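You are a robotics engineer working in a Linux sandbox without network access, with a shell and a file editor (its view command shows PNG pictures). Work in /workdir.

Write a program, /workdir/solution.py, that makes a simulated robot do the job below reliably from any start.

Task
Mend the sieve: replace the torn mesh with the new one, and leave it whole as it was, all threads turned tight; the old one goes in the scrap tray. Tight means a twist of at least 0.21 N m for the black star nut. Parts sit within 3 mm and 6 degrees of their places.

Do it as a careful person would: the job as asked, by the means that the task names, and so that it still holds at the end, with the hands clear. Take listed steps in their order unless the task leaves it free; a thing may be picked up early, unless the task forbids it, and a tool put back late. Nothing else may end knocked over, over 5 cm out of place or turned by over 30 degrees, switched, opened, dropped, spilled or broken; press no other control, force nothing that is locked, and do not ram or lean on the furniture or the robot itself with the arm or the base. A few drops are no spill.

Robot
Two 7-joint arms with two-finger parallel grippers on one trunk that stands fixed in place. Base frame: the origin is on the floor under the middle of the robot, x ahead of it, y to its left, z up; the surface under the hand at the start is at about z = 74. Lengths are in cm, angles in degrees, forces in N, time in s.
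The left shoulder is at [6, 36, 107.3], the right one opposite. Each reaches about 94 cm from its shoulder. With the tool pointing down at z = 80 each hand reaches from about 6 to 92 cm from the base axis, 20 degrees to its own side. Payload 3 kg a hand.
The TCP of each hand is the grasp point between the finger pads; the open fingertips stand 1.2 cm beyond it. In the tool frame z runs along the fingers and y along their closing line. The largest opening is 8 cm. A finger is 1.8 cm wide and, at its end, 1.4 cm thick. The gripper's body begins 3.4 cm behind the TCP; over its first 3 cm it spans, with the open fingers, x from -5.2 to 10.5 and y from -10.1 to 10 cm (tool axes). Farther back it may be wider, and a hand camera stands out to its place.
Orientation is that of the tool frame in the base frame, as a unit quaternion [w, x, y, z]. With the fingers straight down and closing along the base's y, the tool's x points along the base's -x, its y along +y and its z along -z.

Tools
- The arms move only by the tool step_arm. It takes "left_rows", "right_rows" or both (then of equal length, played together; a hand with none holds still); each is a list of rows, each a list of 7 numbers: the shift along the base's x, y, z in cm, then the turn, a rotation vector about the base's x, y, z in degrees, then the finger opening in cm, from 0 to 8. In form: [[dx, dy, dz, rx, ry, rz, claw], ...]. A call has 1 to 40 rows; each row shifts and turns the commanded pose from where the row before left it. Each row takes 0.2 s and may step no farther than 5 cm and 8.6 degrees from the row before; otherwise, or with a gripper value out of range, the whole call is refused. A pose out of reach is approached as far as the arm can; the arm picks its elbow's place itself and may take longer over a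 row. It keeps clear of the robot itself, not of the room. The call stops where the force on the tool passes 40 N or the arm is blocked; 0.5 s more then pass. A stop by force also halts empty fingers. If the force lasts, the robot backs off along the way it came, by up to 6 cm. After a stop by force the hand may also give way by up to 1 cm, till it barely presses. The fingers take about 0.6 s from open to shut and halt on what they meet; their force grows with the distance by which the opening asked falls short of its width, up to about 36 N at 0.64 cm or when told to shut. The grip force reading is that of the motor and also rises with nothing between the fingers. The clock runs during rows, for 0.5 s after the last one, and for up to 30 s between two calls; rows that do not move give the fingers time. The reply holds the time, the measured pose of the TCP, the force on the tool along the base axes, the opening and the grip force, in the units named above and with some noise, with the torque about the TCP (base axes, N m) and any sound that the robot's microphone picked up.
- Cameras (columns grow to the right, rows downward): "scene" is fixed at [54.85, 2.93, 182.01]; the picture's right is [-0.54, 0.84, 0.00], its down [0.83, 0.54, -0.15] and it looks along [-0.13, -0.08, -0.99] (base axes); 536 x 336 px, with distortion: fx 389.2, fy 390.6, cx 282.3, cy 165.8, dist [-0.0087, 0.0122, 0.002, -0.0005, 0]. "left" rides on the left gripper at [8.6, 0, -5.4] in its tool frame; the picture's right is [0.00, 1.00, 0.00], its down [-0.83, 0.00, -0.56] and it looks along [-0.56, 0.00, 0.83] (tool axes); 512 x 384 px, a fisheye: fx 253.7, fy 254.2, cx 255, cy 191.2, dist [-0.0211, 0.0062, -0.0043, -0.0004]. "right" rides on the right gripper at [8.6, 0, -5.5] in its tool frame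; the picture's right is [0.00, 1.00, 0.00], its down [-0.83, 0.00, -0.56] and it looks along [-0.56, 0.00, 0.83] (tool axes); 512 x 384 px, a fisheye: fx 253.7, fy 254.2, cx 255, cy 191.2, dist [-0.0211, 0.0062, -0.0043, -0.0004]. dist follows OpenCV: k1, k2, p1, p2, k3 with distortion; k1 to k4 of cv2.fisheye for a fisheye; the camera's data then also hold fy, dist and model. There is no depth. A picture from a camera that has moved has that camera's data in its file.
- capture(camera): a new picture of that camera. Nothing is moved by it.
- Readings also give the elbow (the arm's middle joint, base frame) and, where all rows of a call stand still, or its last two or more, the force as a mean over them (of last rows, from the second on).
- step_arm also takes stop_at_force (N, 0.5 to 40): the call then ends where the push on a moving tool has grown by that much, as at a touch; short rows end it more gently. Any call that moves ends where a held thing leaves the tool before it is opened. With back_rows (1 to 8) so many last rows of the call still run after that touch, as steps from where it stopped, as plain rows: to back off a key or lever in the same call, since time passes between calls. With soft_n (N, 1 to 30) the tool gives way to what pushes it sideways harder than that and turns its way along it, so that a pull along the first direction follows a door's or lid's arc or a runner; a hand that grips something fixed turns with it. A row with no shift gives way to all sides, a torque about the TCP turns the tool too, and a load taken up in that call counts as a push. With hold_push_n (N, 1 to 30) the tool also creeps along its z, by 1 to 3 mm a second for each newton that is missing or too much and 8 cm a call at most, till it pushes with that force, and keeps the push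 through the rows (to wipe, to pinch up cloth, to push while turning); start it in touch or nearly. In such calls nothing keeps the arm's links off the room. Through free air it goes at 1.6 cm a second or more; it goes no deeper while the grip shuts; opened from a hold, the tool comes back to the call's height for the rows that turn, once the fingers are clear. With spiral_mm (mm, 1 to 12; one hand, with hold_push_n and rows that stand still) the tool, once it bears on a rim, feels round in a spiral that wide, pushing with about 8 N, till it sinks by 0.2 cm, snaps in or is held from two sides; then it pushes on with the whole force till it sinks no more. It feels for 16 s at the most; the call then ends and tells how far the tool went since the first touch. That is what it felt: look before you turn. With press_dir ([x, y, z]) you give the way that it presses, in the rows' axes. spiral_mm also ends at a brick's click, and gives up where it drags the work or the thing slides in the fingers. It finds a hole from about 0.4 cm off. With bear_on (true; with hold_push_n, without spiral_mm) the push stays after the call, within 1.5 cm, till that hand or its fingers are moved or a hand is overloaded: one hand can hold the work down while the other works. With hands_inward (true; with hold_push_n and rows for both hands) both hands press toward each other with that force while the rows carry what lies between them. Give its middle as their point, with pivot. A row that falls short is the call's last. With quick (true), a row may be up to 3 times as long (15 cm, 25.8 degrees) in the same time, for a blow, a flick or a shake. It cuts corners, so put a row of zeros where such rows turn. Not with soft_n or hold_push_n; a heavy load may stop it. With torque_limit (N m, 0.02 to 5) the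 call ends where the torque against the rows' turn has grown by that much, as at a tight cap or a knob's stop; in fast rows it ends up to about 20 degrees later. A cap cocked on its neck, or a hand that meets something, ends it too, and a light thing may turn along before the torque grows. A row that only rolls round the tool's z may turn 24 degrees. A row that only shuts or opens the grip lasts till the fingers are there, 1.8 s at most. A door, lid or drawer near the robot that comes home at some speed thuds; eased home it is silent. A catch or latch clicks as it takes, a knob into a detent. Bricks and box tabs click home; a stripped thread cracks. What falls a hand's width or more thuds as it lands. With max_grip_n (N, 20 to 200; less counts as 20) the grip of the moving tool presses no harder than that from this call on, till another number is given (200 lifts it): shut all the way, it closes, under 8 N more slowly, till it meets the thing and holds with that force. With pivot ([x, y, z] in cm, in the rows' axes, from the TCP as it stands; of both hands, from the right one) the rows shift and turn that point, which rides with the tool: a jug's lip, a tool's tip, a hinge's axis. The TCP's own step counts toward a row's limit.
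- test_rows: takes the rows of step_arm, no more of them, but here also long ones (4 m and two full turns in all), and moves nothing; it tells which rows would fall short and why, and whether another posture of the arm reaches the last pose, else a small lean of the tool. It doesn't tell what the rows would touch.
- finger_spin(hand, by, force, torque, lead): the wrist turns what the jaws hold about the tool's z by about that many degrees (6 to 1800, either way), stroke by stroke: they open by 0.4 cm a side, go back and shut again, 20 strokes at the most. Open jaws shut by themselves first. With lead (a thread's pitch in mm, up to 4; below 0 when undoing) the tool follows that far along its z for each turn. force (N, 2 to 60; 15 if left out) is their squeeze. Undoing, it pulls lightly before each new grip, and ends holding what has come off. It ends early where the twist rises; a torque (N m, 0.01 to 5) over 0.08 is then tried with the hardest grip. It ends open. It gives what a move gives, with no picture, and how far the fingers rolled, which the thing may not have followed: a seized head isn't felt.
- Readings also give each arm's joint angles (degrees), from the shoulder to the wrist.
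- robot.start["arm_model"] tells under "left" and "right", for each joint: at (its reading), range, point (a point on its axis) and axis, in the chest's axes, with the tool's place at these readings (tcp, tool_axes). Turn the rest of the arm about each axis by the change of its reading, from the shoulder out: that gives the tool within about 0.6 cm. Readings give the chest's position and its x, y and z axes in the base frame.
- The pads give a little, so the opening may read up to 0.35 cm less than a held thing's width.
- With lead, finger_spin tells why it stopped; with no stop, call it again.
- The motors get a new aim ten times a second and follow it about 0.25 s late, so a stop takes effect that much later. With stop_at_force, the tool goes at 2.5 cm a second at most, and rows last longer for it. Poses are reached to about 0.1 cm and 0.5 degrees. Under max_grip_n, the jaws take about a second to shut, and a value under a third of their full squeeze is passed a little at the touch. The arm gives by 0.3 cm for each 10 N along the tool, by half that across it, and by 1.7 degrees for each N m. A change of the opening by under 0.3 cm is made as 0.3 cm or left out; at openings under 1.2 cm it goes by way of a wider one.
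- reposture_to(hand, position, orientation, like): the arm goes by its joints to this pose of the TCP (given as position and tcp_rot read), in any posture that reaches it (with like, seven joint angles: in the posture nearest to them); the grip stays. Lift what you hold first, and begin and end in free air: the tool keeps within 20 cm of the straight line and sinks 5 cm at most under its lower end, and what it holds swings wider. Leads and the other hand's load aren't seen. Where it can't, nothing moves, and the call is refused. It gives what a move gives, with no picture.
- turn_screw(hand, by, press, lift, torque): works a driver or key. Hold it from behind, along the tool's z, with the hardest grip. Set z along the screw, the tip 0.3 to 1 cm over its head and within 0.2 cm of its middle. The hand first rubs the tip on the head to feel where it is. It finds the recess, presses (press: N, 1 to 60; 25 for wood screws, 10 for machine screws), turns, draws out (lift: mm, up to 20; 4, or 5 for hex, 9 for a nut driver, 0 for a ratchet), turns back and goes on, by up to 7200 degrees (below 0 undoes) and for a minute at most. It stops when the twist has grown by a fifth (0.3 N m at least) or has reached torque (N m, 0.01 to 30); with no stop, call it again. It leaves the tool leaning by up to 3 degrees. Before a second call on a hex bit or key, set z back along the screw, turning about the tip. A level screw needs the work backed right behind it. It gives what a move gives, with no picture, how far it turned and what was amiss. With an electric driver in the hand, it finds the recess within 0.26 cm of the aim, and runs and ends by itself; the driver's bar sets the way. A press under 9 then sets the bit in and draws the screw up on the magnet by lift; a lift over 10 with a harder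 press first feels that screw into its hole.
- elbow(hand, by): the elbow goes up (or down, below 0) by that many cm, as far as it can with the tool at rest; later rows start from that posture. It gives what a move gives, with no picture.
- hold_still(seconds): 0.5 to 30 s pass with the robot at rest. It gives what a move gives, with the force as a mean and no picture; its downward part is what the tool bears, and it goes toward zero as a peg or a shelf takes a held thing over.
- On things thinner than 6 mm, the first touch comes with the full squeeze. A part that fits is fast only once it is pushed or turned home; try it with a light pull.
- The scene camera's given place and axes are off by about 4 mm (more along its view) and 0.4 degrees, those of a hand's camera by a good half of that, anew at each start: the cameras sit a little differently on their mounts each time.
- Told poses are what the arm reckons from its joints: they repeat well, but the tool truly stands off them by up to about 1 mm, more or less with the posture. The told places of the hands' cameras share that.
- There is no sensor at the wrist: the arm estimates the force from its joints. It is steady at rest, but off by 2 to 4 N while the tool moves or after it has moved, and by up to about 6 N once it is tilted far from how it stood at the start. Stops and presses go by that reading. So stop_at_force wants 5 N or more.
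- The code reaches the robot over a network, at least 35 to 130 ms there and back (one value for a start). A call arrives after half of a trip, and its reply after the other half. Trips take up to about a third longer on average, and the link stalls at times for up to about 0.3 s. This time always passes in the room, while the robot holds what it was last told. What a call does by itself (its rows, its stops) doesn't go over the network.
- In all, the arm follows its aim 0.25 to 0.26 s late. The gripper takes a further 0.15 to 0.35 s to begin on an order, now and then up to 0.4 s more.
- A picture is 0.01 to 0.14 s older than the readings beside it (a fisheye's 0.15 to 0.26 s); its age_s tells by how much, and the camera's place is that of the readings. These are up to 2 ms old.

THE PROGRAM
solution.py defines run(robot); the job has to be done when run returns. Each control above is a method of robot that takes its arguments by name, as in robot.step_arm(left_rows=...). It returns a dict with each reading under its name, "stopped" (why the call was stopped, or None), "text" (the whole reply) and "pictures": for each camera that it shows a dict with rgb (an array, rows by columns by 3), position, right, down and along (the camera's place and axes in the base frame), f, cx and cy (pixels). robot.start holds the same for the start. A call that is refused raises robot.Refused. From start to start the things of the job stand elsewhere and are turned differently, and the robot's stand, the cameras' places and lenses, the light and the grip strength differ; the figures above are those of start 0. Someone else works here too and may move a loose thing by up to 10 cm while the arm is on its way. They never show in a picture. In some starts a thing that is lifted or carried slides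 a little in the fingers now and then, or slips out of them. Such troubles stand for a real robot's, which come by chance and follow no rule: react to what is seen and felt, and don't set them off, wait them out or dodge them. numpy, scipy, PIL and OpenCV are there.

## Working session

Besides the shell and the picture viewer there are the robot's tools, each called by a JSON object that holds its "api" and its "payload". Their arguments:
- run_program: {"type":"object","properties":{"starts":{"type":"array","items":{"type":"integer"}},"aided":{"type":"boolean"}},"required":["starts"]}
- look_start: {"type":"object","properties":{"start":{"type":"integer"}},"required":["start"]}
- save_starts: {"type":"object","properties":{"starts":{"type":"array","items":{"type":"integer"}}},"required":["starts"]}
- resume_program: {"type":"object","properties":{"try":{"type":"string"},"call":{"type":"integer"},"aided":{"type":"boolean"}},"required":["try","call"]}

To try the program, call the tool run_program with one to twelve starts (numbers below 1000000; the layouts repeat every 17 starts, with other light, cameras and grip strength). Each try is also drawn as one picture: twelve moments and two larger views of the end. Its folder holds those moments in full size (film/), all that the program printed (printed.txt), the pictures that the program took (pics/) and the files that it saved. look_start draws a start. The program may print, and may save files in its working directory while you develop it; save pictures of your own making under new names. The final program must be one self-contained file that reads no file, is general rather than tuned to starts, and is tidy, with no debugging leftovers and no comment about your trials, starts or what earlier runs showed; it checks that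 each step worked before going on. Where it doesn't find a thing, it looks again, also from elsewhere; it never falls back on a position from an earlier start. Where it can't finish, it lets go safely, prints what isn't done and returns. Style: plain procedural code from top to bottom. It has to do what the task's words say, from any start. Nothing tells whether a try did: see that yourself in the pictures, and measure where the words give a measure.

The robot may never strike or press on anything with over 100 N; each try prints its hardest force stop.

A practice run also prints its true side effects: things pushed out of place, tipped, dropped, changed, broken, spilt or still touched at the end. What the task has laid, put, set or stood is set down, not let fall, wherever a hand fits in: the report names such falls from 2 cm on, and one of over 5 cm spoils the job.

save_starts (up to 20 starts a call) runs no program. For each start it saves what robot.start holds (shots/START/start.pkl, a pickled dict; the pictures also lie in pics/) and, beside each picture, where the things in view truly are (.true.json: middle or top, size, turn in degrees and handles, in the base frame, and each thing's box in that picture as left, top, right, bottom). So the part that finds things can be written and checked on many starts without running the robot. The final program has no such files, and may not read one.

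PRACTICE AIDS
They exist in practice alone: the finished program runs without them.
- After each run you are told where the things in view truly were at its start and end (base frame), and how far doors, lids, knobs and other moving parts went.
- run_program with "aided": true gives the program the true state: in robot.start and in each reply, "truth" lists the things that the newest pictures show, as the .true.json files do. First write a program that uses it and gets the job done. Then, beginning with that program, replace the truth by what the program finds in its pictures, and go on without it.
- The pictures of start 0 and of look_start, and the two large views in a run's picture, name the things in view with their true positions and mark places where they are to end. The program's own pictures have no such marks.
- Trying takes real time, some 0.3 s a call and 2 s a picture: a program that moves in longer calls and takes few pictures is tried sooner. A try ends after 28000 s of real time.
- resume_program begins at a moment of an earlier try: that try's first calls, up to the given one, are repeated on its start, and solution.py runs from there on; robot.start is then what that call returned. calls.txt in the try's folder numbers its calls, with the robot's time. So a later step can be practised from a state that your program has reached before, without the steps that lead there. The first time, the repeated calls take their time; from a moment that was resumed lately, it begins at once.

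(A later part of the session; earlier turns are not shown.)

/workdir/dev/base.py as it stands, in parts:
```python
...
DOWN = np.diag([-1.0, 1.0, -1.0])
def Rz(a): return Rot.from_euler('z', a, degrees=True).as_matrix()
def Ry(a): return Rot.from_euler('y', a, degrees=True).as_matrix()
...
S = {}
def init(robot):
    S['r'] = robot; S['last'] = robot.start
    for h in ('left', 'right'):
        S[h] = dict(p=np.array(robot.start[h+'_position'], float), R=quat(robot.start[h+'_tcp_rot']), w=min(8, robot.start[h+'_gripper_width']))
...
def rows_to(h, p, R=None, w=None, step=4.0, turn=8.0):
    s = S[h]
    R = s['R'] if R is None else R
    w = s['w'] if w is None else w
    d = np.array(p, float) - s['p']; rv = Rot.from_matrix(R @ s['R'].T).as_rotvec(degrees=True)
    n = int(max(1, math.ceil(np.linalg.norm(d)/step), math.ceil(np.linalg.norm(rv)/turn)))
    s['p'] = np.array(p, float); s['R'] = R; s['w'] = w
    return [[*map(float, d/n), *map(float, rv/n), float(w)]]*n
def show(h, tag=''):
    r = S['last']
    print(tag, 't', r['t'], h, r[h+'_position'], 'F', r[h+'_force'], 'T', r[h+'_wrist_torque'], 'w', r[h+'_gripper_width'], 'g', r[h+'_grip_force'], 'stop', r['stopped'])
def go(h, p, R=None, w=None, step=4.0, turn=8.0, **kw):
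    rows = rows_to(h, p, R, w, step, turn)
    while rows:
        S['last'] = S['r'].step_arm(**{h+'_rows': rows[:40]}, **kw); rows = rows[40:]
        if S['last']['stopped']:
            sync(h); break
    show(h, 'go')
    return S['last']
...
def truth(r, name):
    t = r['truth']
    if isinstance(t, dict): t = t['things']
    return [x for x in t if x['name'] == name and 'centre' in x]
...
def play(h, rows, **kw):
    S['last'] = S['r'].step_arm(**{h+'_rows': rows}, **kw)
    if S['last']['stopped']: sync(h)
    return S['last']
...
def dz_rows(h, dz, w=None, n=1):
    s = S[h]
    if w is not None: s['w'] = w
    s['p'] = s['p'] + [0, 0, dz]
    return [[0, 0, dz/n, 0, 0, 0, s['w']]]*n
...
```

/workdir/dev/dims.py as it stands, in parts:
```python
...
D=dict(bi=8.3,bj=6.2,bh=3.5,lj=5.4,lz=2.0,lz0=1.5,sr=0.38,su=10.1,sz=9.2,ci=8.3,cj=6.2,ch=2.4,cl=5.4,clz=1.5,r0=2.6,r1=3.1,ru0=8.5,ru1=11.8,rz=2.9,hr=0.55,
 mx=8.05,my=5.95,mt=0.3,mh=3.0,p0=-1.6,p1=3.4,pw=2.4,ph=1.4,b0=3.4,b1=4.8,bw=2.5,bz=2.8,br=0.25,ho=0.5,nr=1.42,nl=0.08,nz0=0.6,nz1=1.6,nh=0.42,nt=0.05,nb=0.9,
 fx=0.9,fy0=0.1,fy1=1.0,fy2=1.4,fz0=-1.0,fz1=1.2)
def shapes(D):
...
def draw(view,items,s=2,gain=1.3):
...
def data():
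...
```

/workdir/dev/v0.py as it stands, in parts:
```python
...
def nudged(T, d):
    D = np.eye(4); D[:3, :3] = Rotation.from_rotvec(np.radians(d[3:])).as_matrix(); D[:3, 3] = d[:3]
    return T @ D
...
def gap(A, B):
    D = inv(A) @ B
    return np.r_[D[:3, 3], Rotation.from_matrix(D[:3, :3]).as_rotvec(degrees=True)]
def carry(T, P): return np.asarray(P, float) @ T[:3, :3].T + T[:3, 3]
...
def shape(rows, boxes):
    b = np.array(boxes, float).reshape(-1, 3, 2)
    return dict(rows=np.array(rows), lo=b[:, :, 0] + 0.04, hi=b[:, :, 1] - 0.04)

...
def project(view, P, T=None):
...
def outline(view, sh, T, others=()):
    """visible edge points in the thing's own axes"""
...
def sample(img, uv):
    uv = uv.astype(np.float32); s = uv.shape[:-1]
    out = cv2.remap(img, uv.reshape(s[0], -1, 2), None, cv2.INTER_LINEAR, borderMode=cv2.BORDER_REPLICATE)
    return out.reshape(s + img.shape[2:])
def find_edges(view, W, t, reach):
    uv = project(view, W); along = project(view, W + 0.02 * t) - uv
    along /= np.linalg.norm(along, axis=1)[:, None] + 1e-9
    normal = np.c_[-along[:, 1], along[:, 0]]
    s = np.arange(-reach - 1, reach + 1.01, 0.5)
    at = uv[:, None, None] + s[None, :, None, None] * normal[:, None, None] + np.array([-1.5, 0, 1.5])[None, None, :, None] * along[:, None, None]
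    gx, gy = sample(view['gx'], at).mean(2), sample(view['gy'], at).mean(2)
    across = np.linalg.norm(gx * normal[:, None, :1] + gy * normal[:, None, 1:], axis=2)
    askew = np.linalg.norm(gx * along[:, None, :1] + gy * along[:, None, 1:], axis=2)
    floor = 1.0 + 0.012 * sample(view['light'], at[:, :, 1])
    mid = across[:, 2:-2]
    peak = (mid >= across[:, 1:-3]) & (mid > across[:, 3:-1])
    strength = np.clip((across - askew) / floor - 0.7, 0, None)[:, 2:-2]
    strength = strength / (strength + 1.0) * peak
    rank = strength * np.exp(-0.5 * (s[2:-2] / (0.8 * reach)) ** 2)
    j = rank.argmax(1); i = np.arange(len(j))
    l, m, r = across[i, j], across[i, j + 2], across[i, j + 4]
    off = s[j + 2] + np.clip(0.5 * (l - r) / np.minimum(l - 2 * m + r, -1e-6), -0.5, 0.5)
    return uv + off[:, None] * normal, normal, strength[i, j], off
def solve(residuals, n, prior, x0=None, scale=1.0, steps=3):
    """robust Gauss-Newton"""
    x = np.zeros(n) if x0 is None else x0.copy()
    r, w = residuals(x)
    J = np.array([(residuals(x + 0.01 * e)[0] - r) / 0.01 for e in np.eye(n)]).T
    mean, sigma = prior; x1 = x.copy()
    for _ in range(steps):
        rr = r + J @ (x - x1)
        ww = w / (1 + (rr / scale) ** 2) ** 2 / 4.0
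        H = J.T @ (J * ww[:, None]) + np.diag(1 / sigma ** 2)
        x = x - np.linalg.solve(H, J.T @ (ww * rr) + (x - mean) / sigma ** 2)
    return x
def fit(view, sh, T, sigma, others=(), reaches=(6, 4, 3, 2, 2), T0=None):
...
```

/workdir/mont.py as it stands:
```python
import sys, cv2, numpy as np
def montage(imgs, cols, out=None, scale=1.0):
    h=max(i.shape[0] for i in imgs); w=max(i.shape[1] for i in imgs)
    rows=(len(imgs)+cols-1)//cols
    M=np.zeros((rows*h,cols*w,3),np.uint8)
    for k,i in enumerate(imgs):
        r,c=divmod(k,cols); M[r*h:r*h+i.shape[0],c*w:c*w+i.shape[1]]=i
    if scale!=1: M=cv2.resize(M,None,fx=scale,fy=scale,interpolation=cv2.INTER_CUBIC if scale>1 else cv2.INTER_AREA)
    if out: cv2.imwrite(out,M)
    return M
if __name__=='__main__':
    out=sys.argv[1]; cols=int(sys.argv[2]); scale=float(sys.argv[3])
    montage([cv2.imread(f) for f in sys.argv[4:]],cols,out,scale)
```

View /workdir/view/a.png

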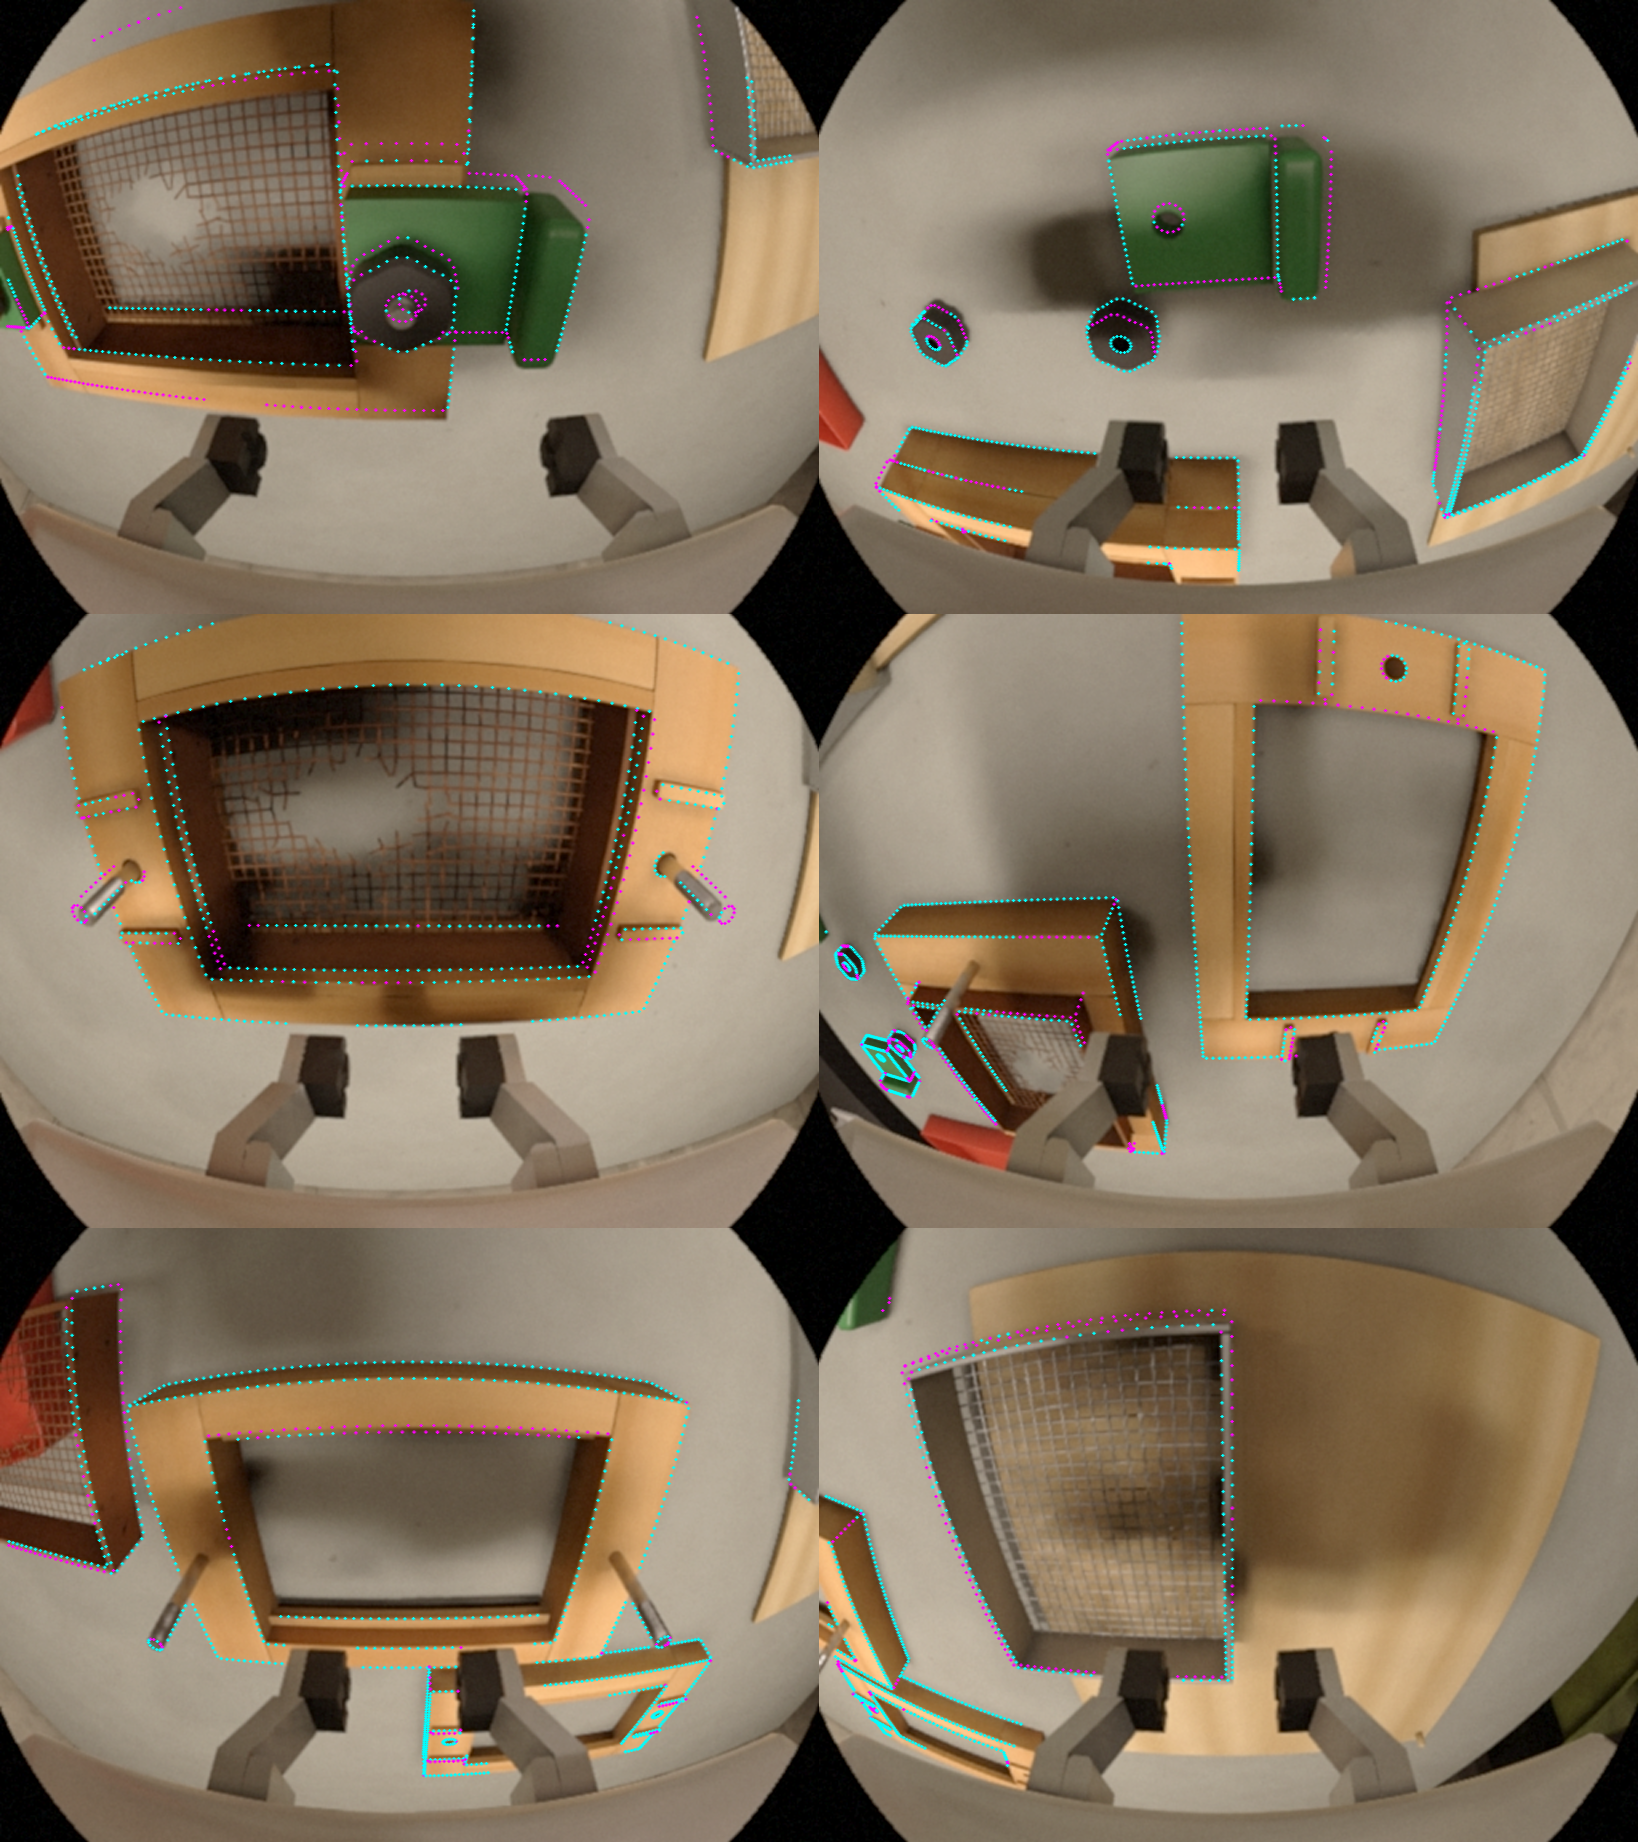

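```bash
cd /workdir; python3 - <<'EOF'
s=open('dev/v0.py').read()
a=s.index('def find_edges'); b=s.index('def solve')
s=s[:a]+'''def profiles(view, W, t, reach):
    uv = project(view, W); along = project(view, W + 0.02 * t) - uv
    along /= np.linalg.norm(along, axis=1)[:, None] + 1e-9
    normal = np.c_[-along[:, 1], along[:, 0]]
    s = np.arange(-reach - 1, reach + 1.01, 0.5)
    at = uv[:, None, None] + s[None, :, None, None] * normal[:, None, None] + np.array([-1.5, 0, 1.5])[None, None, :, None] * along[:, None, None]
    gx, gy = sample(view['gx'], at).mean(2), sample(view['gy'], at).mean(2)
    across = np.linalg.norm(gx * normal[:, None, :1] + gy * normal[:, None, 1:], axis=2)
    askew = np.linalg.norm(gx * along[:, None, :1] + gy * along[:, None, 1:], axis=2)
    floor = 1.0 + 0.012 * sample(view['light'], at[:, :, 1])
    l, m, r = across[:, :-4], across[:, 2:-2], across[:, 4:]
    strength = np.clip((across - askew) / floor - 0.7, 0, None)[:, 2:-2]
    strength = strength / (strength + 1.0) * ((m >= across[:, 1:-3]) & (m > across[:, 3:-1]))
    offset = s[2:-2] + np.clip(0.5 * (l - r) / np.minimum(l - 2 * m + r, -1e-6), -0.5, 0.5)
    return uv, normal, strength, offset
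def find_edges(view, W, t, reach):
    uv, normal, strength, offset = profiles(view, W, t, reach)
    j = (strength * np.exp(-0.5 * (offset / (0.8 * reach)) ** 2)).argmax(1); i = np.arange(len(j))
    return uv + offset[i, j, None] * normal, normal, strength[i, j], offset[i, j]
'''+s[b:]
s+='''def guesses(view, sh, T, sigma, others=(), count=3):
    P, t, _ = outline(view, sh, T, others)
    if len(P) < 10: return [T]
    every = max(1, len(P) // 130); P, t = P[::every], t[::every]
    sigma = np.array(sigma, float)
    uv, normal, _, _ = profiles(view, carry(T, P), t @ T[:3, :3].T, 0)
    J = np.array([((project(view, carry(nudged(T, 0.01 * e), P)) - uv) * normal).sum(1) / 0.01 for e in np.eye(6)]) * sigma[:, None]
    spread = np.sqrt((J ** 2).sum(0)); reach = int(np.clip(2.5 * np.percentile(spread, 90), 4, 45))
    strength = profiles(view, carry(T, P), t @ T[:3, :3].T, reach)[2].astype(np.float32)
    values, axes = np.linalg.eigh(J @ J.T / len(P))
    rng = np.random.default_rng(0); x = rng.normal(size=(3000, 6)) * 1.2; x[0] = 0
    rows = np.arange(len(P)) * (strength.shape[1] + 2)
    for blur in (2.5, 1.8, 1.3, 0.9):
        soft = strength.copy()
        for k in range(1, int(5 * blur)):
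            fall = math.exp(-0.125 * (k / blur) ** 2)
            soft[:, k:] = np.maximum(soft[:, k:], fall * strength[:, :-k]); soft[:, :-k] = np.maximum(soft[:, :-k], fall * strength[:, k:])
        soft = np.pad(soft, ((0, 0), (1, 1)))
        j = np.clip(np.rint(2 * (x @ J + reach) + 1), 0, soft.shape[1] - 1).astype(int)
        score = soft.ravel()[rows + j].mean(1) - 0.002 * (x ** 2).sum(1)
        best = []
        for i in np.argsort(-score)[:400]:
            if not best or (((x[i] - np.array(best)) @ J) ** 2).mean(1).min() > (0.8 * blur) ** 2: best.append(x[i])
            if len(best) == 12: break
        jitter = (rng.normal(size=(len(best), 120, 6)) * np.minimum(0.6, 0.45 * blur / np.sqrt(values + 1e-9))) @ axes.T; jitter[:, 0] = 0
        x = (np.array(best)[:, None] + jitter).reshape(-1, 6)
    return [nudged(T, b * sigma) for b in best[:count]]
def locate(view, sh, T, sigma, others=()):
    return max((fit(view, sh, G, sigma, others, (3, 2, 2), T) for G in guesses(view, sh, T, sigma, others)), key=lambda f: f[1])
'''
open('dev/v0.py','w').write(s)
EOF
cat > dev/dims2.py <<'EOF'
from dims import *
import time
V=data(); S=shapes(D)
for v in V:
    its=[(S[k],T) for k,T in v['things']]
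    for i,(k,T) in enumerate(v['things']):
        if k not in('base','clamp'): continue
        t0=time.time()
        T2,sc,n=locate(v,S[k],T,[.3,.3,.3,.4,.4,.7],its[:i]+its[i+1:])
        if n>200:
            d=v['tool'][:3,:3].T@(T2[:3,3]-T[:3,3]); rot=v['tool'][:3,:3].T@T[:3,:3]@gap(T,T2)[3:]
            print(v['name'],k,np.round(d,2),np.round(rot,2),round(sc,2),n,round(time.time()-t0,2))
EOF
cd dev; python3 dims2.py
```

```text
002v0 clamp [-0.58 -0.34  0.2 ] [0.   0.09 0.04] 0.81 336 0.08
002v1 clamp [-0.58 -0.41  0.08] [-0.02 -0.08 -0.02] 0.73 267 0.06
002v2 clamp [-0.52 -0.22  0.06] [ 0.01 -0.05  0.04] 0.74 249 0.07
002v3 clamp [-0.52 -0.07  0.28] [ 0.01  0.08 -0.02] 0.82 250 0.06
002v4 clamp [-0.09 -0.21 -0.09] [-0.05 -0.13 -0.11] 0.67 213 0.07
002v5 clamp [-0.39  0.03  0.26] [-0.17  0.16  0.19] 0.81 298 0.07
002v6 clamp [-0.26  0.01  0.21] [-0.03 -0.05  0.02] 0.78 298 0.06
002v7 clamp [-0.39 -0.07  0.25] [-0.11  0.14  0.  ] 0.76 288 0.06
005nut_on clamp [-0.25 -0.24  0.25] [ 0.09  0.13 -0.32] 0.77 228 0.05
005nut_up clamp [-0.26 -0.27  0.35] [ 0.03  0.02 -0.3 ] 0.72 297 0.06
006h1 clamp [-0.43 -0.36  0.2 ] [ 0.16 -0.15 -0.47] 0.67 308 0.06
006h4 clamp [-0.39  0.43  0.11] [ 0.19  0.08 -0.26] 0.61 223 0.09
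006h5 clamp [-0.39 -0.14  0.22] [ 0.03  0.03 -0.48] 0.58 315 0.1
006f1 clamp [-0.51 -0.33  0.03] [ 0.28 -0.26 -0.46] 0.72 283 0.08
006f2 clamp [-0.31 -0.12  0.24] [-0.2   0.08 -0.59] 0.74 334 0.09
006f3 clamp [-0.41 -0.13  0.27] [ 0.17  0.06 -0.59] 0.76 332 0.09
006f4 clamp [-0.49 -0.01  0.2 ] [ 0.11  0.07 -0.55] 0.74 330 0.09
006f5 clamp [-0.41 -0.29  0.19] [ 0.27 -0.01 -0.49] 0.72 337 0.09
006f6 clamp [-0.45 -0.09  0.17] [-0.05  0.07 -0.41] 0.81 277 0.08
006f7 clamp [-0.4  -0.11  0.22] [-0.07  0.06 -0.44] 0.87 255 0.09
007g1 base [-0.41 -0.2   0.47] [ 0.1   0.02 -0.45] 0.8 235 0.08
007g1 clamp [-0.27 -0.16  0.5 ] [ 0.07  0.13 -0.32] 0.79 357 0.09
007g2 base [-0.28 -0.25  0.3 ] [ 0.02  0.05 -0.31] 0.87 363 0.1
007g2 clamp [-0.15 -0.21  0.35] [ 0.1  -0.07 -0.21] 0.86 282 0.08
007m0 base [-0.07 -0.13  0.23] [ 0.11  0.08 -0.38] 0.95 225 0.09
007m1 base [-0.34 -0.17  0.18] [ 0.19  0.15 -0.22] 0.8 242 0.08
007m4 base [-0.23 -0.14  0.29] [-0.    0.25 -0.13] 0.69 355 0.1
007b0 base [-0.39 -0.25  0.25] [-0.11  0.16 -0.11] 0.81 361 0.1
007b0 clamp [-0.27 -0.17  0.21] [-0.05 -0.07 -0.09] 0.78 226 0.09
007b2 base [-0.37 -0.28  0.26] [ 0.01  0.02 -0.02] 0.72 349 0.09
007b2 clamp [-0.43 -0.28  0.18] [ 0.07 -0.08 -0.2 ] 0.82 454 0.1
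007b3 base [-0.39 -0.08  0.32] [-0.01 -0.09 -0.2 ] 0.78 446 0.1
007b3 clamp [-0.23 -0.08  0.22] [ 0.06  0.02 -0.09] 0.83 354 0.1
007b4 base [-0.43 -0.26  0.22] [ 0.2  -0.02 -0.07] 0.79 349 0.09
007b4 clamp [-0.42 -0.2   0.1 ] [ 0.1  -0.05 -0.39] 0.84 226 0.1
007n0 base [-0.63 -0.32  0.25] [ 0.04  0.02 -0.19] 0.88 456 0.1
007n0 clamp [-0.37 -0.13  0.07] [ 0.01  0.04 -0.4 ] 0.83 342 0.09
007n1 clamp [-0.38  0.12 -0.08] [-0.02  0.1  -0.19] 0.78 246 0.09
007n4 clamp [-0.22 -0.03  0.  ] [-0.13  0.01 -0.16] 0.75 216 0.1
```

```bash
cd /workdir; cat > dev/dims3.py <<'EOF'
from dims import *
import json
V=data(); S=shapes(D)
fixed={'su','mx','my','mh','bh','ch','rz','sz','p0','b1','bw','bz','nz1','nb','lz0','clz','cj'}|{k for k in D if k[0]=='f'}
D.update(bi=8.25,bj=6.15,ci=8.25,r0=2.5,r1=2.9,pw=2.3,p1=3.3,b0=3.5,mt=0.2,ho=0.45)
free=[k for k in D if k not in fixed]; S=shapes(D)
OBS=[]
for v in V:
    v['T']=v['told'].copy(); v['T'][:3,3]+=v['tool'][:3,:3]@[0.38,0.17,-0.23]
    its=[(S[k],T) for k,T in v['things']]
    best=None
    for i,(k,T) in enumerate(v['things']):
        if k in('base','clamp'):
            T2,sc,n=locate(v,S[k],T,[.15,.15,.15,.3,.3,.6],its[:i]+its[i+1:])
            if n>200 and (best is None or n*sc>best[0]): best=(n*sc,T2[:3,3]-T[:3,3])
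    if best and v['name'] not in('006h4','007m3','006f9'): v['T'][:3,3]-=best[1]
    for i,(k,T) in enumerate(v['things']):
        sg=np.array([.1,.1,.08,.5,.5,.7])
        T2,sc,n=locate(v,S[k],T,sg,its[:i]+its[i+1:])
        dist=np.linalg.norm(T[:3,3]-v['T'][:3,3])
        if n>(50 if k=='nut' else 100) and sc>0.45 and dist<(16 if k in('nut','handle') else 25): OBS.append([v,i,k,T,T2,sg])
print(len(OBS))
for it in range(12):
    S=shapes(D); Sd={}
    for k in free:
        D2=dict(D); D2[k]+=0.0005; Sd[k]=shapes(D2)
    H=np.eye(len(free))/0.1**2; g=np.zeros(len(free)); scs={}
    for o in OBS:
        v,i,k,T0,T,sg=o
        others=[(S[kk],TT) for j,(kk,TT) in enumerate(v['things']) if j!=i]
        T,sc,n=fit(v,S[k],T,sg,others,(3,2),T0); o[4]=T; scs.setdefault(k,[]).append(sc)
        P,t,idx=outline(v,S[k],T,others); reach=4 if it<4 else 3 if it<8 else 2
        q,nr,w,off=find_edges(v,carry(T,P),t@T[:3,:3].T,reach)
        res=lambda T,P:((project(v,carry(T,P))-q)*nr).sum(1)
        r=res(T,P); Jp=np.array([(res(nudged(T,0.01*e),P)-r)/0.01 for e in np.eye(6)]).T
        Jd=np.zeros((len(P),len(free))); R0=S[k]['rows'][idx]
        for j,f in enumerate(free):
            R1=Sd[f][k]['rows']
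            if len(R1)!=len(S[k]['rows']): continue
            R1=R1[idx]
            if np.allclose(R1,R0,atol=1e-7): continue
            dP=R1[:,:3]-R0[:,:3]+(P-R0[:,:3])*((R1[:,12]-R0[:,12])/np.maximum(R0[:,12],1e-6))[:,None]
            Jd[:,j]=(res(T,P+dP)-r)/0.0005
        ww=w/(1+(r/(reach/2))**2)**2/4
        Hpp=Jp.T@(Jp*ww[:,None])+np.diag(1/sg**2); Hpd=Jp.T@(Jd*ww[:,None]); gp=Jp.T@(ww*r)+gap(T0,T)/sg**2
        H+=Jd.T@(Jd*ww[:,None])-Hpd.T@np.linalg.solve(Hpp,Hpd); g+=Jd.T@(ww*r)-Hpd.T@np.linalg.solve(Hpp,gp)
    d=-np.linalg.solve(H,g)
    for f,x in zip(free,d): D[f]+=x
    print(it,{k:(len(s),round(np.mean(s),3)) for k,s in scs.items()})
print({k:round(float(D[k]),3) for k in free})
json.dump(D,open('/workdir/dev/D.json','w'))
S=shapes(D); ims=[]
for v in V:
    if v['name'] in '002v2 006f5 006h7 007b3 007n1 005nut_table'.split():
        th=[list(x) for x in v['things']]
        for o in OBS:
            if o[0] is v: th[o[1]][1]=o[4]
        ims.append(draw(v,[(S[k],T) for k,T in th],1.6))
montage(ims,2,'/workdir/view/a.png')
EOF
cd dev; time python3 dims3.py
```

```text
68
0 {'clamp': (24, np.float64(0.718)), 'nut': (6, np.float64(0.624)), 'base': (18, np.float64(0.76)), 'mesh': (18, np.float64(0.645)), 'handle': (2, np.float64(0.571))}
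1 {'clamp': (24, np.float64(0.756)), 'nut': (6, np.float64(0.648)), 'base': (18, np.float64(0.766)), 'mesh': (18, np.float64(0.69)), 'handle': (2, np.float64(0.639))}
2 {'clamp': (24, np.float64(0.764)), 'nut': (6, np.float64(0.652)), 'base': (18, np.float64(0.764)), 'mesh': (18, np.float64(0.711)), 'handle': (2, np.float64(0.784))}
3 {'clamp': (24, np.float64(0.775)), 'nut': (6, np.float64(0.656)), 'base': (18, np.float64(0.764)), 'mesh': (18, np.float64(0.715)), 'handle': (2, np.float64(0.872))}
4 {'clamp': (24, np.float64(0.8)), 'nut': (6, np.float64(0.658)), 'base': (18, np.float64(0.764)), 'mesh': (18, np.float64(0.716)), 'handle': (2, np.float64(0.881))}
5 {'clamp': (24, np.float64(0.801)), 'nut': (6, np.float64(0.668)), 'base': (18, np.float64(0.764)), 'mesh': (18, np.float64(0.717)), 'handle': (2, np.float64(0.883))}
6 {'clamp': (24, np.float64(0.802)), 'nut': (6, np.float64(0.684)), 'base': (18, np.float64(0.763)), 'mesh': (18, np.float64(0.717)), 'handle': (2, np.float64(0.886))}
7 {'clamp': (24, np.float64(0.802)), 'nut': (6, np.float64(0.704)), 'base': (18, np.float64(0.764)), 'mesh': (18, np.float64(0.716)), 'handle': (2, np.float64(0.886))}
8 {'clamp': (24, np.float64(0.803)), 'nut': (6, np.float64(0.715)), 'base': (18, np.float64(0.764)), 'mesh': (18, np.float64(0.715)), 'handle': (2, np.float64(0.887))}
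9 {'clamp': (24, np.float64(0.803)), 'nut': (6, np.float64(0.721)), 'base': (18, np.float64(0.764)), 'mesh': (18, np.float64(0.716)), 'handle': (2, np.float64(0.887))}
10 {'clamp': (24, np.float64(0.803)), 'nut': (6, np.float64(0.728)), 'base': (18, np.float64(0.764)), 'mesh': (18, np.float64(0.716)), 'handle': (2, np.float64(0.886))}
11 {'clamp': (24, np.float64(0.803)), 'nut': (6, np.float64(0.731)), 'base': (18, np.float64(0.764)), 'mesh': (18, np.float64(0.716)), 'handle': (2, np.float64(0.886))}
{'bi': 8.225, 'bj': 6.129, 'lj': 5.411, 'lz': 1.934, 'sr': 0.388, 'ci': 8.195, 'cl': 5.397, 'r0': 2.604, 'r1': 2.604, 'ru0': 8.623, 'ru1': 11.682, 'hr': 0.49, 'mt': 0.275, 'p1': 3.391, 'pw': 2.488, 'ph': 1.432, 'b0': 3.403, 'br': 0.42, 'ho': 0.509, 'nr': 1.446, 'nl': 0.059, 'nz0': 0.636, 'nh': 0.417, 'nt': 0.129}
real	0m44.080s
user	1m6.228s
sys	0m0.660s
```

View /workdir/view/a.png

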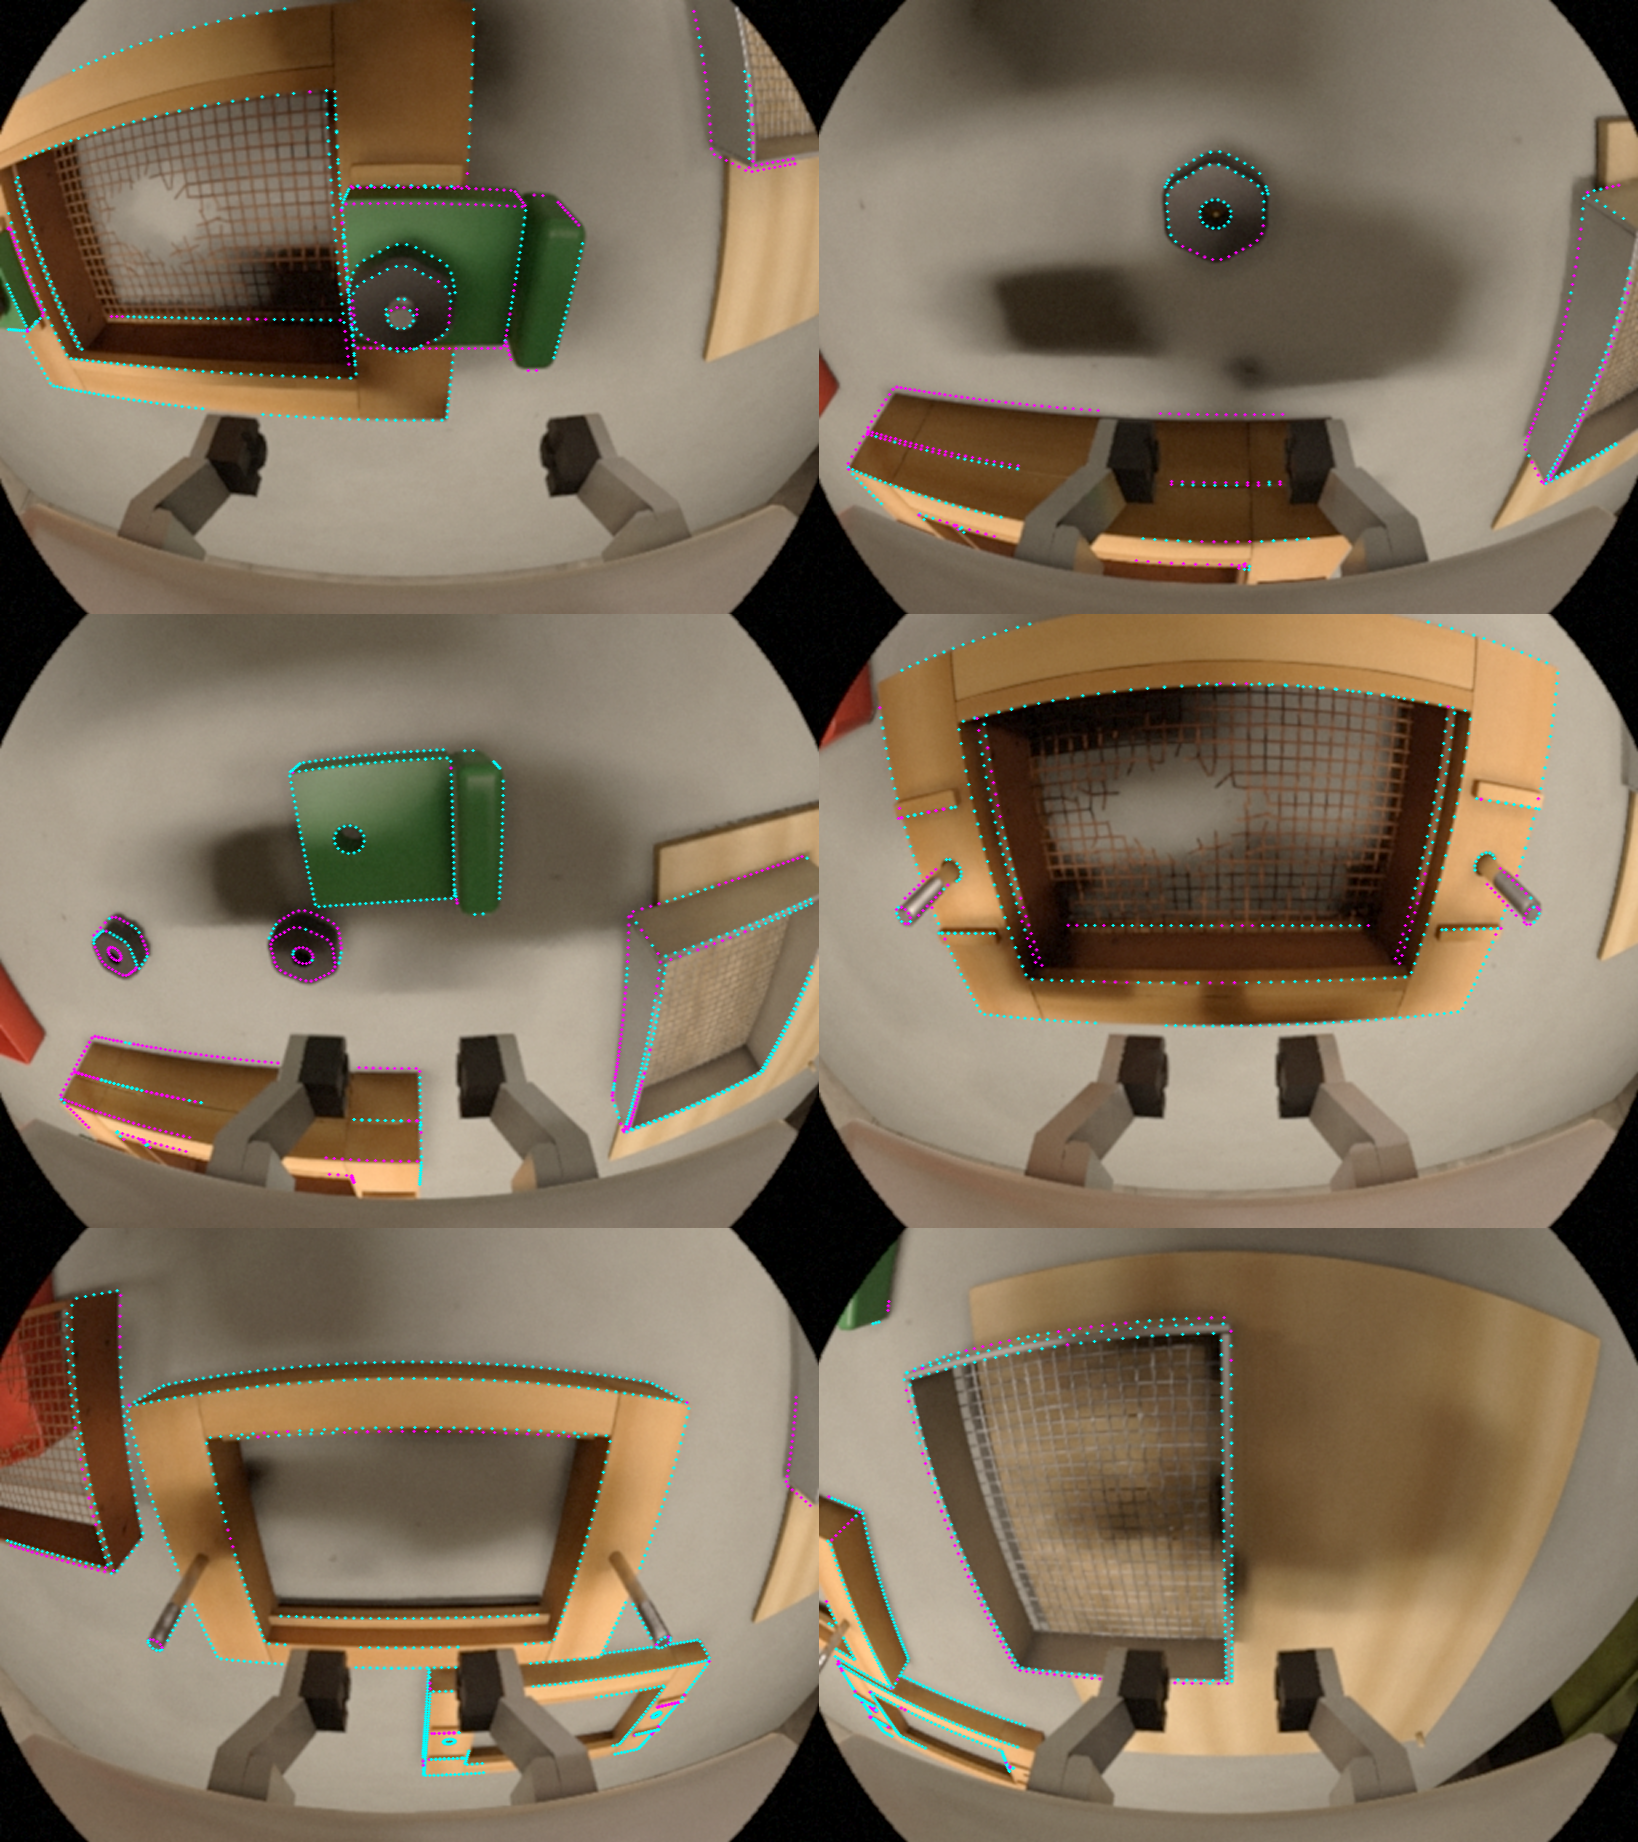

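```bash
cd /workdir; cat > dev/e7.py <<'EOF'
def snap2(cam, name):
    r = S['r'].capture(camera=cam)
    p = r['pictures'][cam]
    pickle.dump(dict(p, truth=r.get('truth'), pos=r[cam+'_position'], rot=r[cam+'_tcp_rot'], w=r[cam+'_gripper_width']), open(name+'.pkl', 'wb'))
def gos(h, p, R=None, w=None, still=2):
    rows = rows_to(h, p, R, w, 4.8, 8.5)
    play(h, rows + dz_rows(h, 0)*still); show(h, 'gos')
def run(robot):
    init(robot)
    b = truth(robot.start, 'sieve base frame')[0]
    c = np.array(b['centre'])
    for h, sg in (('left', 1), ('right', -1)):
        home = S[h]['p'].copy()
        for k, (yaw, tilt, z, w) in enumerate([(0, 0, 95, 8), (70, 0, 92, 6), (-70, 0, 95, 4), (-160, 0, 92, 2), (-160, 15, 95, 8), (0, -15, 92, 8)]):
            R = Rz(sg*yaw) @ Ry(tilt) @ DOWN
            back = 0 if h == 'left' else 5
            p = np.array([c[0]-back, c[1]-back, z]) + Rz(sg*yaw) @ [2, 0, 0]
            gos(h, p, R, w, still=0)
            if k < 2: snap2(h, f'{h}{k}early')
            play(h, dz_rows(h, 0)); show(h, 'still')
            snap2(h, f'{h}{k}')
        if h == 'left':
            gos(h, S[h]['p'], DOWN)
            for d in ([.03, 0, 0], [.03, 0, 0], [-.03, 0, 0], [-.03, 0, 0], [-.03, 0, 0], [0, .05, 0], [0, .05, 0], [0, -.05, 0], [0, -.05, 0], [0, 0, -.3], [0, 0, -.3]):
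                go(h, S[h]['p'] + d); print('      want', np.round(S[h]['p'], 2), S['last'][h+'_tcp_rot'])
        gos(h, [home[0], sg*45, 100], DOWN)
EOF
cat dev/base.py dev/e7.py > solution.py
```

```text
(no output)
```

{"api": "run_program", "payload": {"starts": [0,5,6,10], "aided": true}}

```text
start 0: the program crashed; ended at 2 s after 2 calls; force stops 0; side effects: none; picture: runs/008_start0/film.png
truly, at the start (base frame, cm): sieve base frame middle [64.5, 6.7, 78.6], turned -91.0 degrees; new mesh middle [51.5, 35.4, 76.4], turned -163.0 degrees; sieve clamp frame middle [64.5, 6.7, 78.9], turned -91.0 degrees; green sieve handle middle [64.8, 18.4, 81.3], turned 89.0 degrees; green sieve handle middle [64.3, -5.0, 81.3], turned -91.0 degrees; black star nut middle [64.8, 16.8, 82.1], turned -91.0 degrees; black star nut middle [64.3, -3.4, 82.1], turned -91.0 degrees; torn mesh middle [64.5, 6.7, 77.5], turned -91.0 degrees; scrap tray top [48.0, -24.1, 74.4], turned -89.0 degrees; scrap tray middle [48.0, -24.1, 75.7], turned -89.0 degrees; mesh board middle [54.9, 46.5, 75.1], turned -74.0 degrees
truly, at the end (base frame, cm): sieve base frame middle [64.5, 6.7, 78.6], turned -91.0 degrees; new mesh middle [51.5, 35.4, 76.4], turned -163.0 degrees; sieve clamp frame middle [64.5, 6.7, 78.9], turned -91.0 degrees; green sieve handle middle [64.8, 18.4, 81.3], turned 89.0 degrees; green sieve handle middle [64.3, -5.0, 81.3], turned -91.0 degrees; black star nut middle [64.8, 16.8, 82.1], turned -91.0 degrees; black star nut middle [64.3, -3.4, 82.1], turned -91.0 degrees; torn mesh middle [64.5, 6.7, 77.5], turned -91.0 degrees; scrap tray top [48.0, -24.1, 74.4], turned -89.0 degrees; scrap tray middle [48.0, -24.1, 75.7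], turned -89.0 degrees
gos t 1.8 left [66.48, 6.57, 94.99] F [-0.6, 0.8, 2.2] T [0.05, -0.11, -0.07] w 8.02 g 0.1 stop None
Traceback (most recent call last):
  File "solution.py", line 83, in run
    if k < 2: snap2(h, f'{h}{k}early')
              ~~~~~^^^^^^^^^^^^^^^^^^^
  File "solution.py", line 68, in snap2
    pickle.dump(dict(p, truth=r.get('truth'), pos=r[cam+'_position'], rot=r[cam+'_tcp_rot'], w=r[cam+'_gripper_width']), open(name+'.pkl', 'wb'))
                                                  ~^^^^^^^^^^^^^^^^^
KeyError: 'left_position'

start 5: the program crashed; ended at 1 s after 2 calls; force stops 0; side effects: none; picture: runs/008_start5/film.png
truly, at the start (base frame, cm): sieve base frame middle [55.5, 15.3, 78.6], turned -68.0 degrees; new mesh middle [53.3, 44.3, 76.4], turned -89.0 degrees; sieve clamp frame middle [55.5, 15.3, 78.9], turned -68.0 degrees; green sieve handle middle [51.2, 26.2, 81.3], turned 112.0 degrees; green sieve handle middle [59.8, 4.4, 81.3], turned -68.0 degrees; black star nut middle [51.8, 24.7, 82.1], turned -68.0 degrees; black star nut middle [59.2, 5.9, 82.1], turned -68.0 degrees; torn mesh middle [55.5, 15.3, 77.5], turned -68.0 degrees; scrap tray top [62.5, -16.1, 74.4], turned -114.0 degrees; scrap tray middle [62.5, -16.1, 75.7], turned -114.0 degrees; mesh board middle [61.3, 46.6, 75.1], turned -94.0 degrees
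truly, at the end (base frame, cm): sieve base frame middle [55.5, 15.3, 78.6], turned -68.0 degrees; new mesh middle [53.3, 44.3, 76.4], turned -89.0 degrees; sieve clamp frame middle [55.5, 15.3, 78.9], turned -68.0 degrees; green sieve handle middle [51.2, 26.2, 81.3], turned 112.0 degrees; green sieve handle middle [59.8, 4.4, 81.3], turned -68.0 degrees; black star nut middle [51.8, 24.7, 82.1], turned -68.0 degrees; black star nut middle [59.2, 5.9, 82.1], turned -68.0 degrees; torn mesh middle [55.5, 15.3, 77.5], turned -68.0 degrees; scrap tray top [62.5, -16.1, 74.4], turned -114.0 degrees; scrap tray middle [62.5, -16.1, 75.7], turned -114.0 degrees; mesh board middle [61.3, 46.6, 75.1], turned -94.0 degrees
gos t 1.4 left [57.52, 15.27, 95.03] F [1.2, 0.4, 1.0] T [-0.38, 0.16, 0.11] w 8.01 g 0.0 stop None
Traceback (most recent call last):
  File "solution.py", line 83, in run
    if k < 2: snap2(h, f'{h}{k}early')
              ~~~~~^^^^^^^^^^^^^^^^^^^
  File "solution.py", line 68, in snap2
    pickle.dump(dict(p, truth=r.get('truth'), pos=r[cam+'_position'], rot=r[cam+'_tcp_rot'], w=r[cam+'_gripper_width']), open(name+'.pkl', 'wb'))
                                                  ~^^^^^^^^^^^^^^^^^
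KeyError: 'left_position'

start 6: the program crashed; ended at 2 s after 2 calls; force stops 0; side effects: none; picture: runs/008_start6/film.png
truly, at the start (base frame, cm): sieve base frame middle [56.4, 16.5, 78.6], turned -61.0 degrees; new mesh middle [54.3, 53.3, 76.4], turned -97.0 degrees; sieve clamp frame middle [56.4, 16.5, 78.9], turned -61.0 degrees; green sieve handle middle [50.9, 26.7, 81.3], turned 119.0 degrees; green sieve handle middle [62.0, 6.2, 81.3], turned -61.0 degrees; black star nut middle [51.6, 25.3, 82.1], turned -61.0 degrees; black star nut middle [61.3, 7.6, 82.1], turned -61.0 degrees; torn mesh middle [56.4, 16.5, 77.5], turned -61.0 degrees; scrap tray top [51.8, -12.0, 74.4], turned -89.0 degrees; scrap tray middle [51.8, -12.0, 75.7], turned -89.0 degrees; mesh board middle [55.4, 51.9, 75.1], turned -93.0 degrees
truly, at the end (base frame, cm): sieve base frame middle [56.4, 16.5, 78.6], turned -61.0 degrees; new mesh middle [54.3, 53.3, 76.4], turned -97.0 degrees; sieve clamp frame middle [56.4, 16.5, 78.9], turned -61.0 degrees; green sieve handle middle [50.9, 26.7, 81.3], turned 119.0 degrees; green sieve handle middle [62.0, 6.2, 81.3], turned -61.0 degrees; black star nut middle [51.6, 25.3, 82.1], turned -61.0 degrees; black star nut middle [61.3, 7.6, 82.1], turned -61.0 degrees; torn mesh middle [56.4, 16.5, 77.5], turned -61.0 degrees; scrap tray top [51.8, -12.0, 74.4], turned -89.0 degrees; scrap tray middle [51.8, -12.0, 75.7], turned -89.0 degrees; mesh board middle [55.4, 51.9, 75.1], turned -93.0 degrees
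gos t 1.6 left [58.34, 16.48, 94.97] F [0.1, 1.8, 0.4] T [-0.23, 0.3, 0.28] w 8.0 g 0.1 stop None
Traceback (most recent call last):
  File "solution.py", line 83, in run
    if k < 2: snap2(h, f'{h}{k}early')
              ~~~~~^^^^^^^^^^^^^^^^^^^
  File "solution.py", line 68, in snap2
    pickle.dump(dict(p, truth=r.get('truth'), pos=r[cam+'_position'], rot=r[cam+'_tcp_rot'], w=r[cam+'_gripper_width']), open(name+'.pkl', 'wb'))
                                                  ~^^^^^^^^^^^^^^^^^
KeyError: 'left_position'

start 10: the program crashed; ended at 1 s after 2 calls; force stops 0; side effects: none; picture: runs/008_start10/film.png
truly, at the start (base frame, cm): sieve base frame middle [47.6, 14.4, 78.6], turned -85.0 degrees; new mesh middle [54.4, 41.6, 76.4], turned 115.0 degrees; sieve clamp frame middle [47.6, 14.4, 78.9], turned -85.0 degrees; green sieve handle middle [46.6, 26.1, 81.3], turned 95.0 degrees; green sieve handle middle [48.6, 2.8, 81.3], turned -85.0 degrees; black star nut middle [46.8, 24.5, 82.1], turned -85.0 degrees; black star nut middle [48.4, 4.4, 82.1], turned -85.0 degrees; torn mesh middle [47.6, 14.4, 77.5], turned -85.0 degrees; scrap tray top [48.3, -15.6, 74.4], turned -113.0 degrees; scrap tray middle [48.3, -15.6, 75.7], turned -113.0 degrees; mesh board middle [52.4, 50.5, 75.1], turned -83.0 degrees
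truly, at the end (base frame, cm): sieve base frame middle [47.6, 14.4, 78.6], turned -85.0 degrees; new mesh middle [54.4, 41.6, 76.4], turned 115.0 degrees; sieve clamp frame middle [47.6, 14.4, 78.9], turned -85.0 degrees; green sieve handle middle [46.6, 26.1, 81.3], turned 95.0 degrees; green sieve handle middle [48.6, 2.8, 81.3], turned -85.0 degrees; black star nut middle [46.8, 24.5, 82.1], turned -85.0 degrees; black star nut middle [48.4, 4.4, 82.1], turned -85.0 degrees; torn mesh middle [47.6, 14.4, 77.5], turned -85.0 degrees; scrap tray top [48.3, -15.6, 74.4], turned -113.0 degrees; scrap tray middle [48.3, -15.6, 75.7], turned -113.0 degrees; mesh board middle [52.4, 50.5, 75.1], turned -83.0 degrees
gos t 1.4 left [49.61, 14.41, 94.99] F [0.1, 0.1, -0.4] T [-0.09, -0.1, 0.18] w 8.0 g 0.1 stop None
Traceback (most recent call last):
  File "solution.py", line 83, in run
    if k < 2: snap2(h, f'{h}{k}early')
              ~~~~~^^^^^^^^^^^^^^^^^^^
  File "solution.py", line 68, in snap2
    pickle.dump(dict(p, truth=r.get('truth'), pos=r[cam+'_position'], rot=r[cam+'_tcp_rot'], w=r[cam+'_gripper_width']), open(name+'.pkl', 'wb'))
                                                  ~^^^^^^^^^^^^^^^^^
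KeyError: 'left_position'
```

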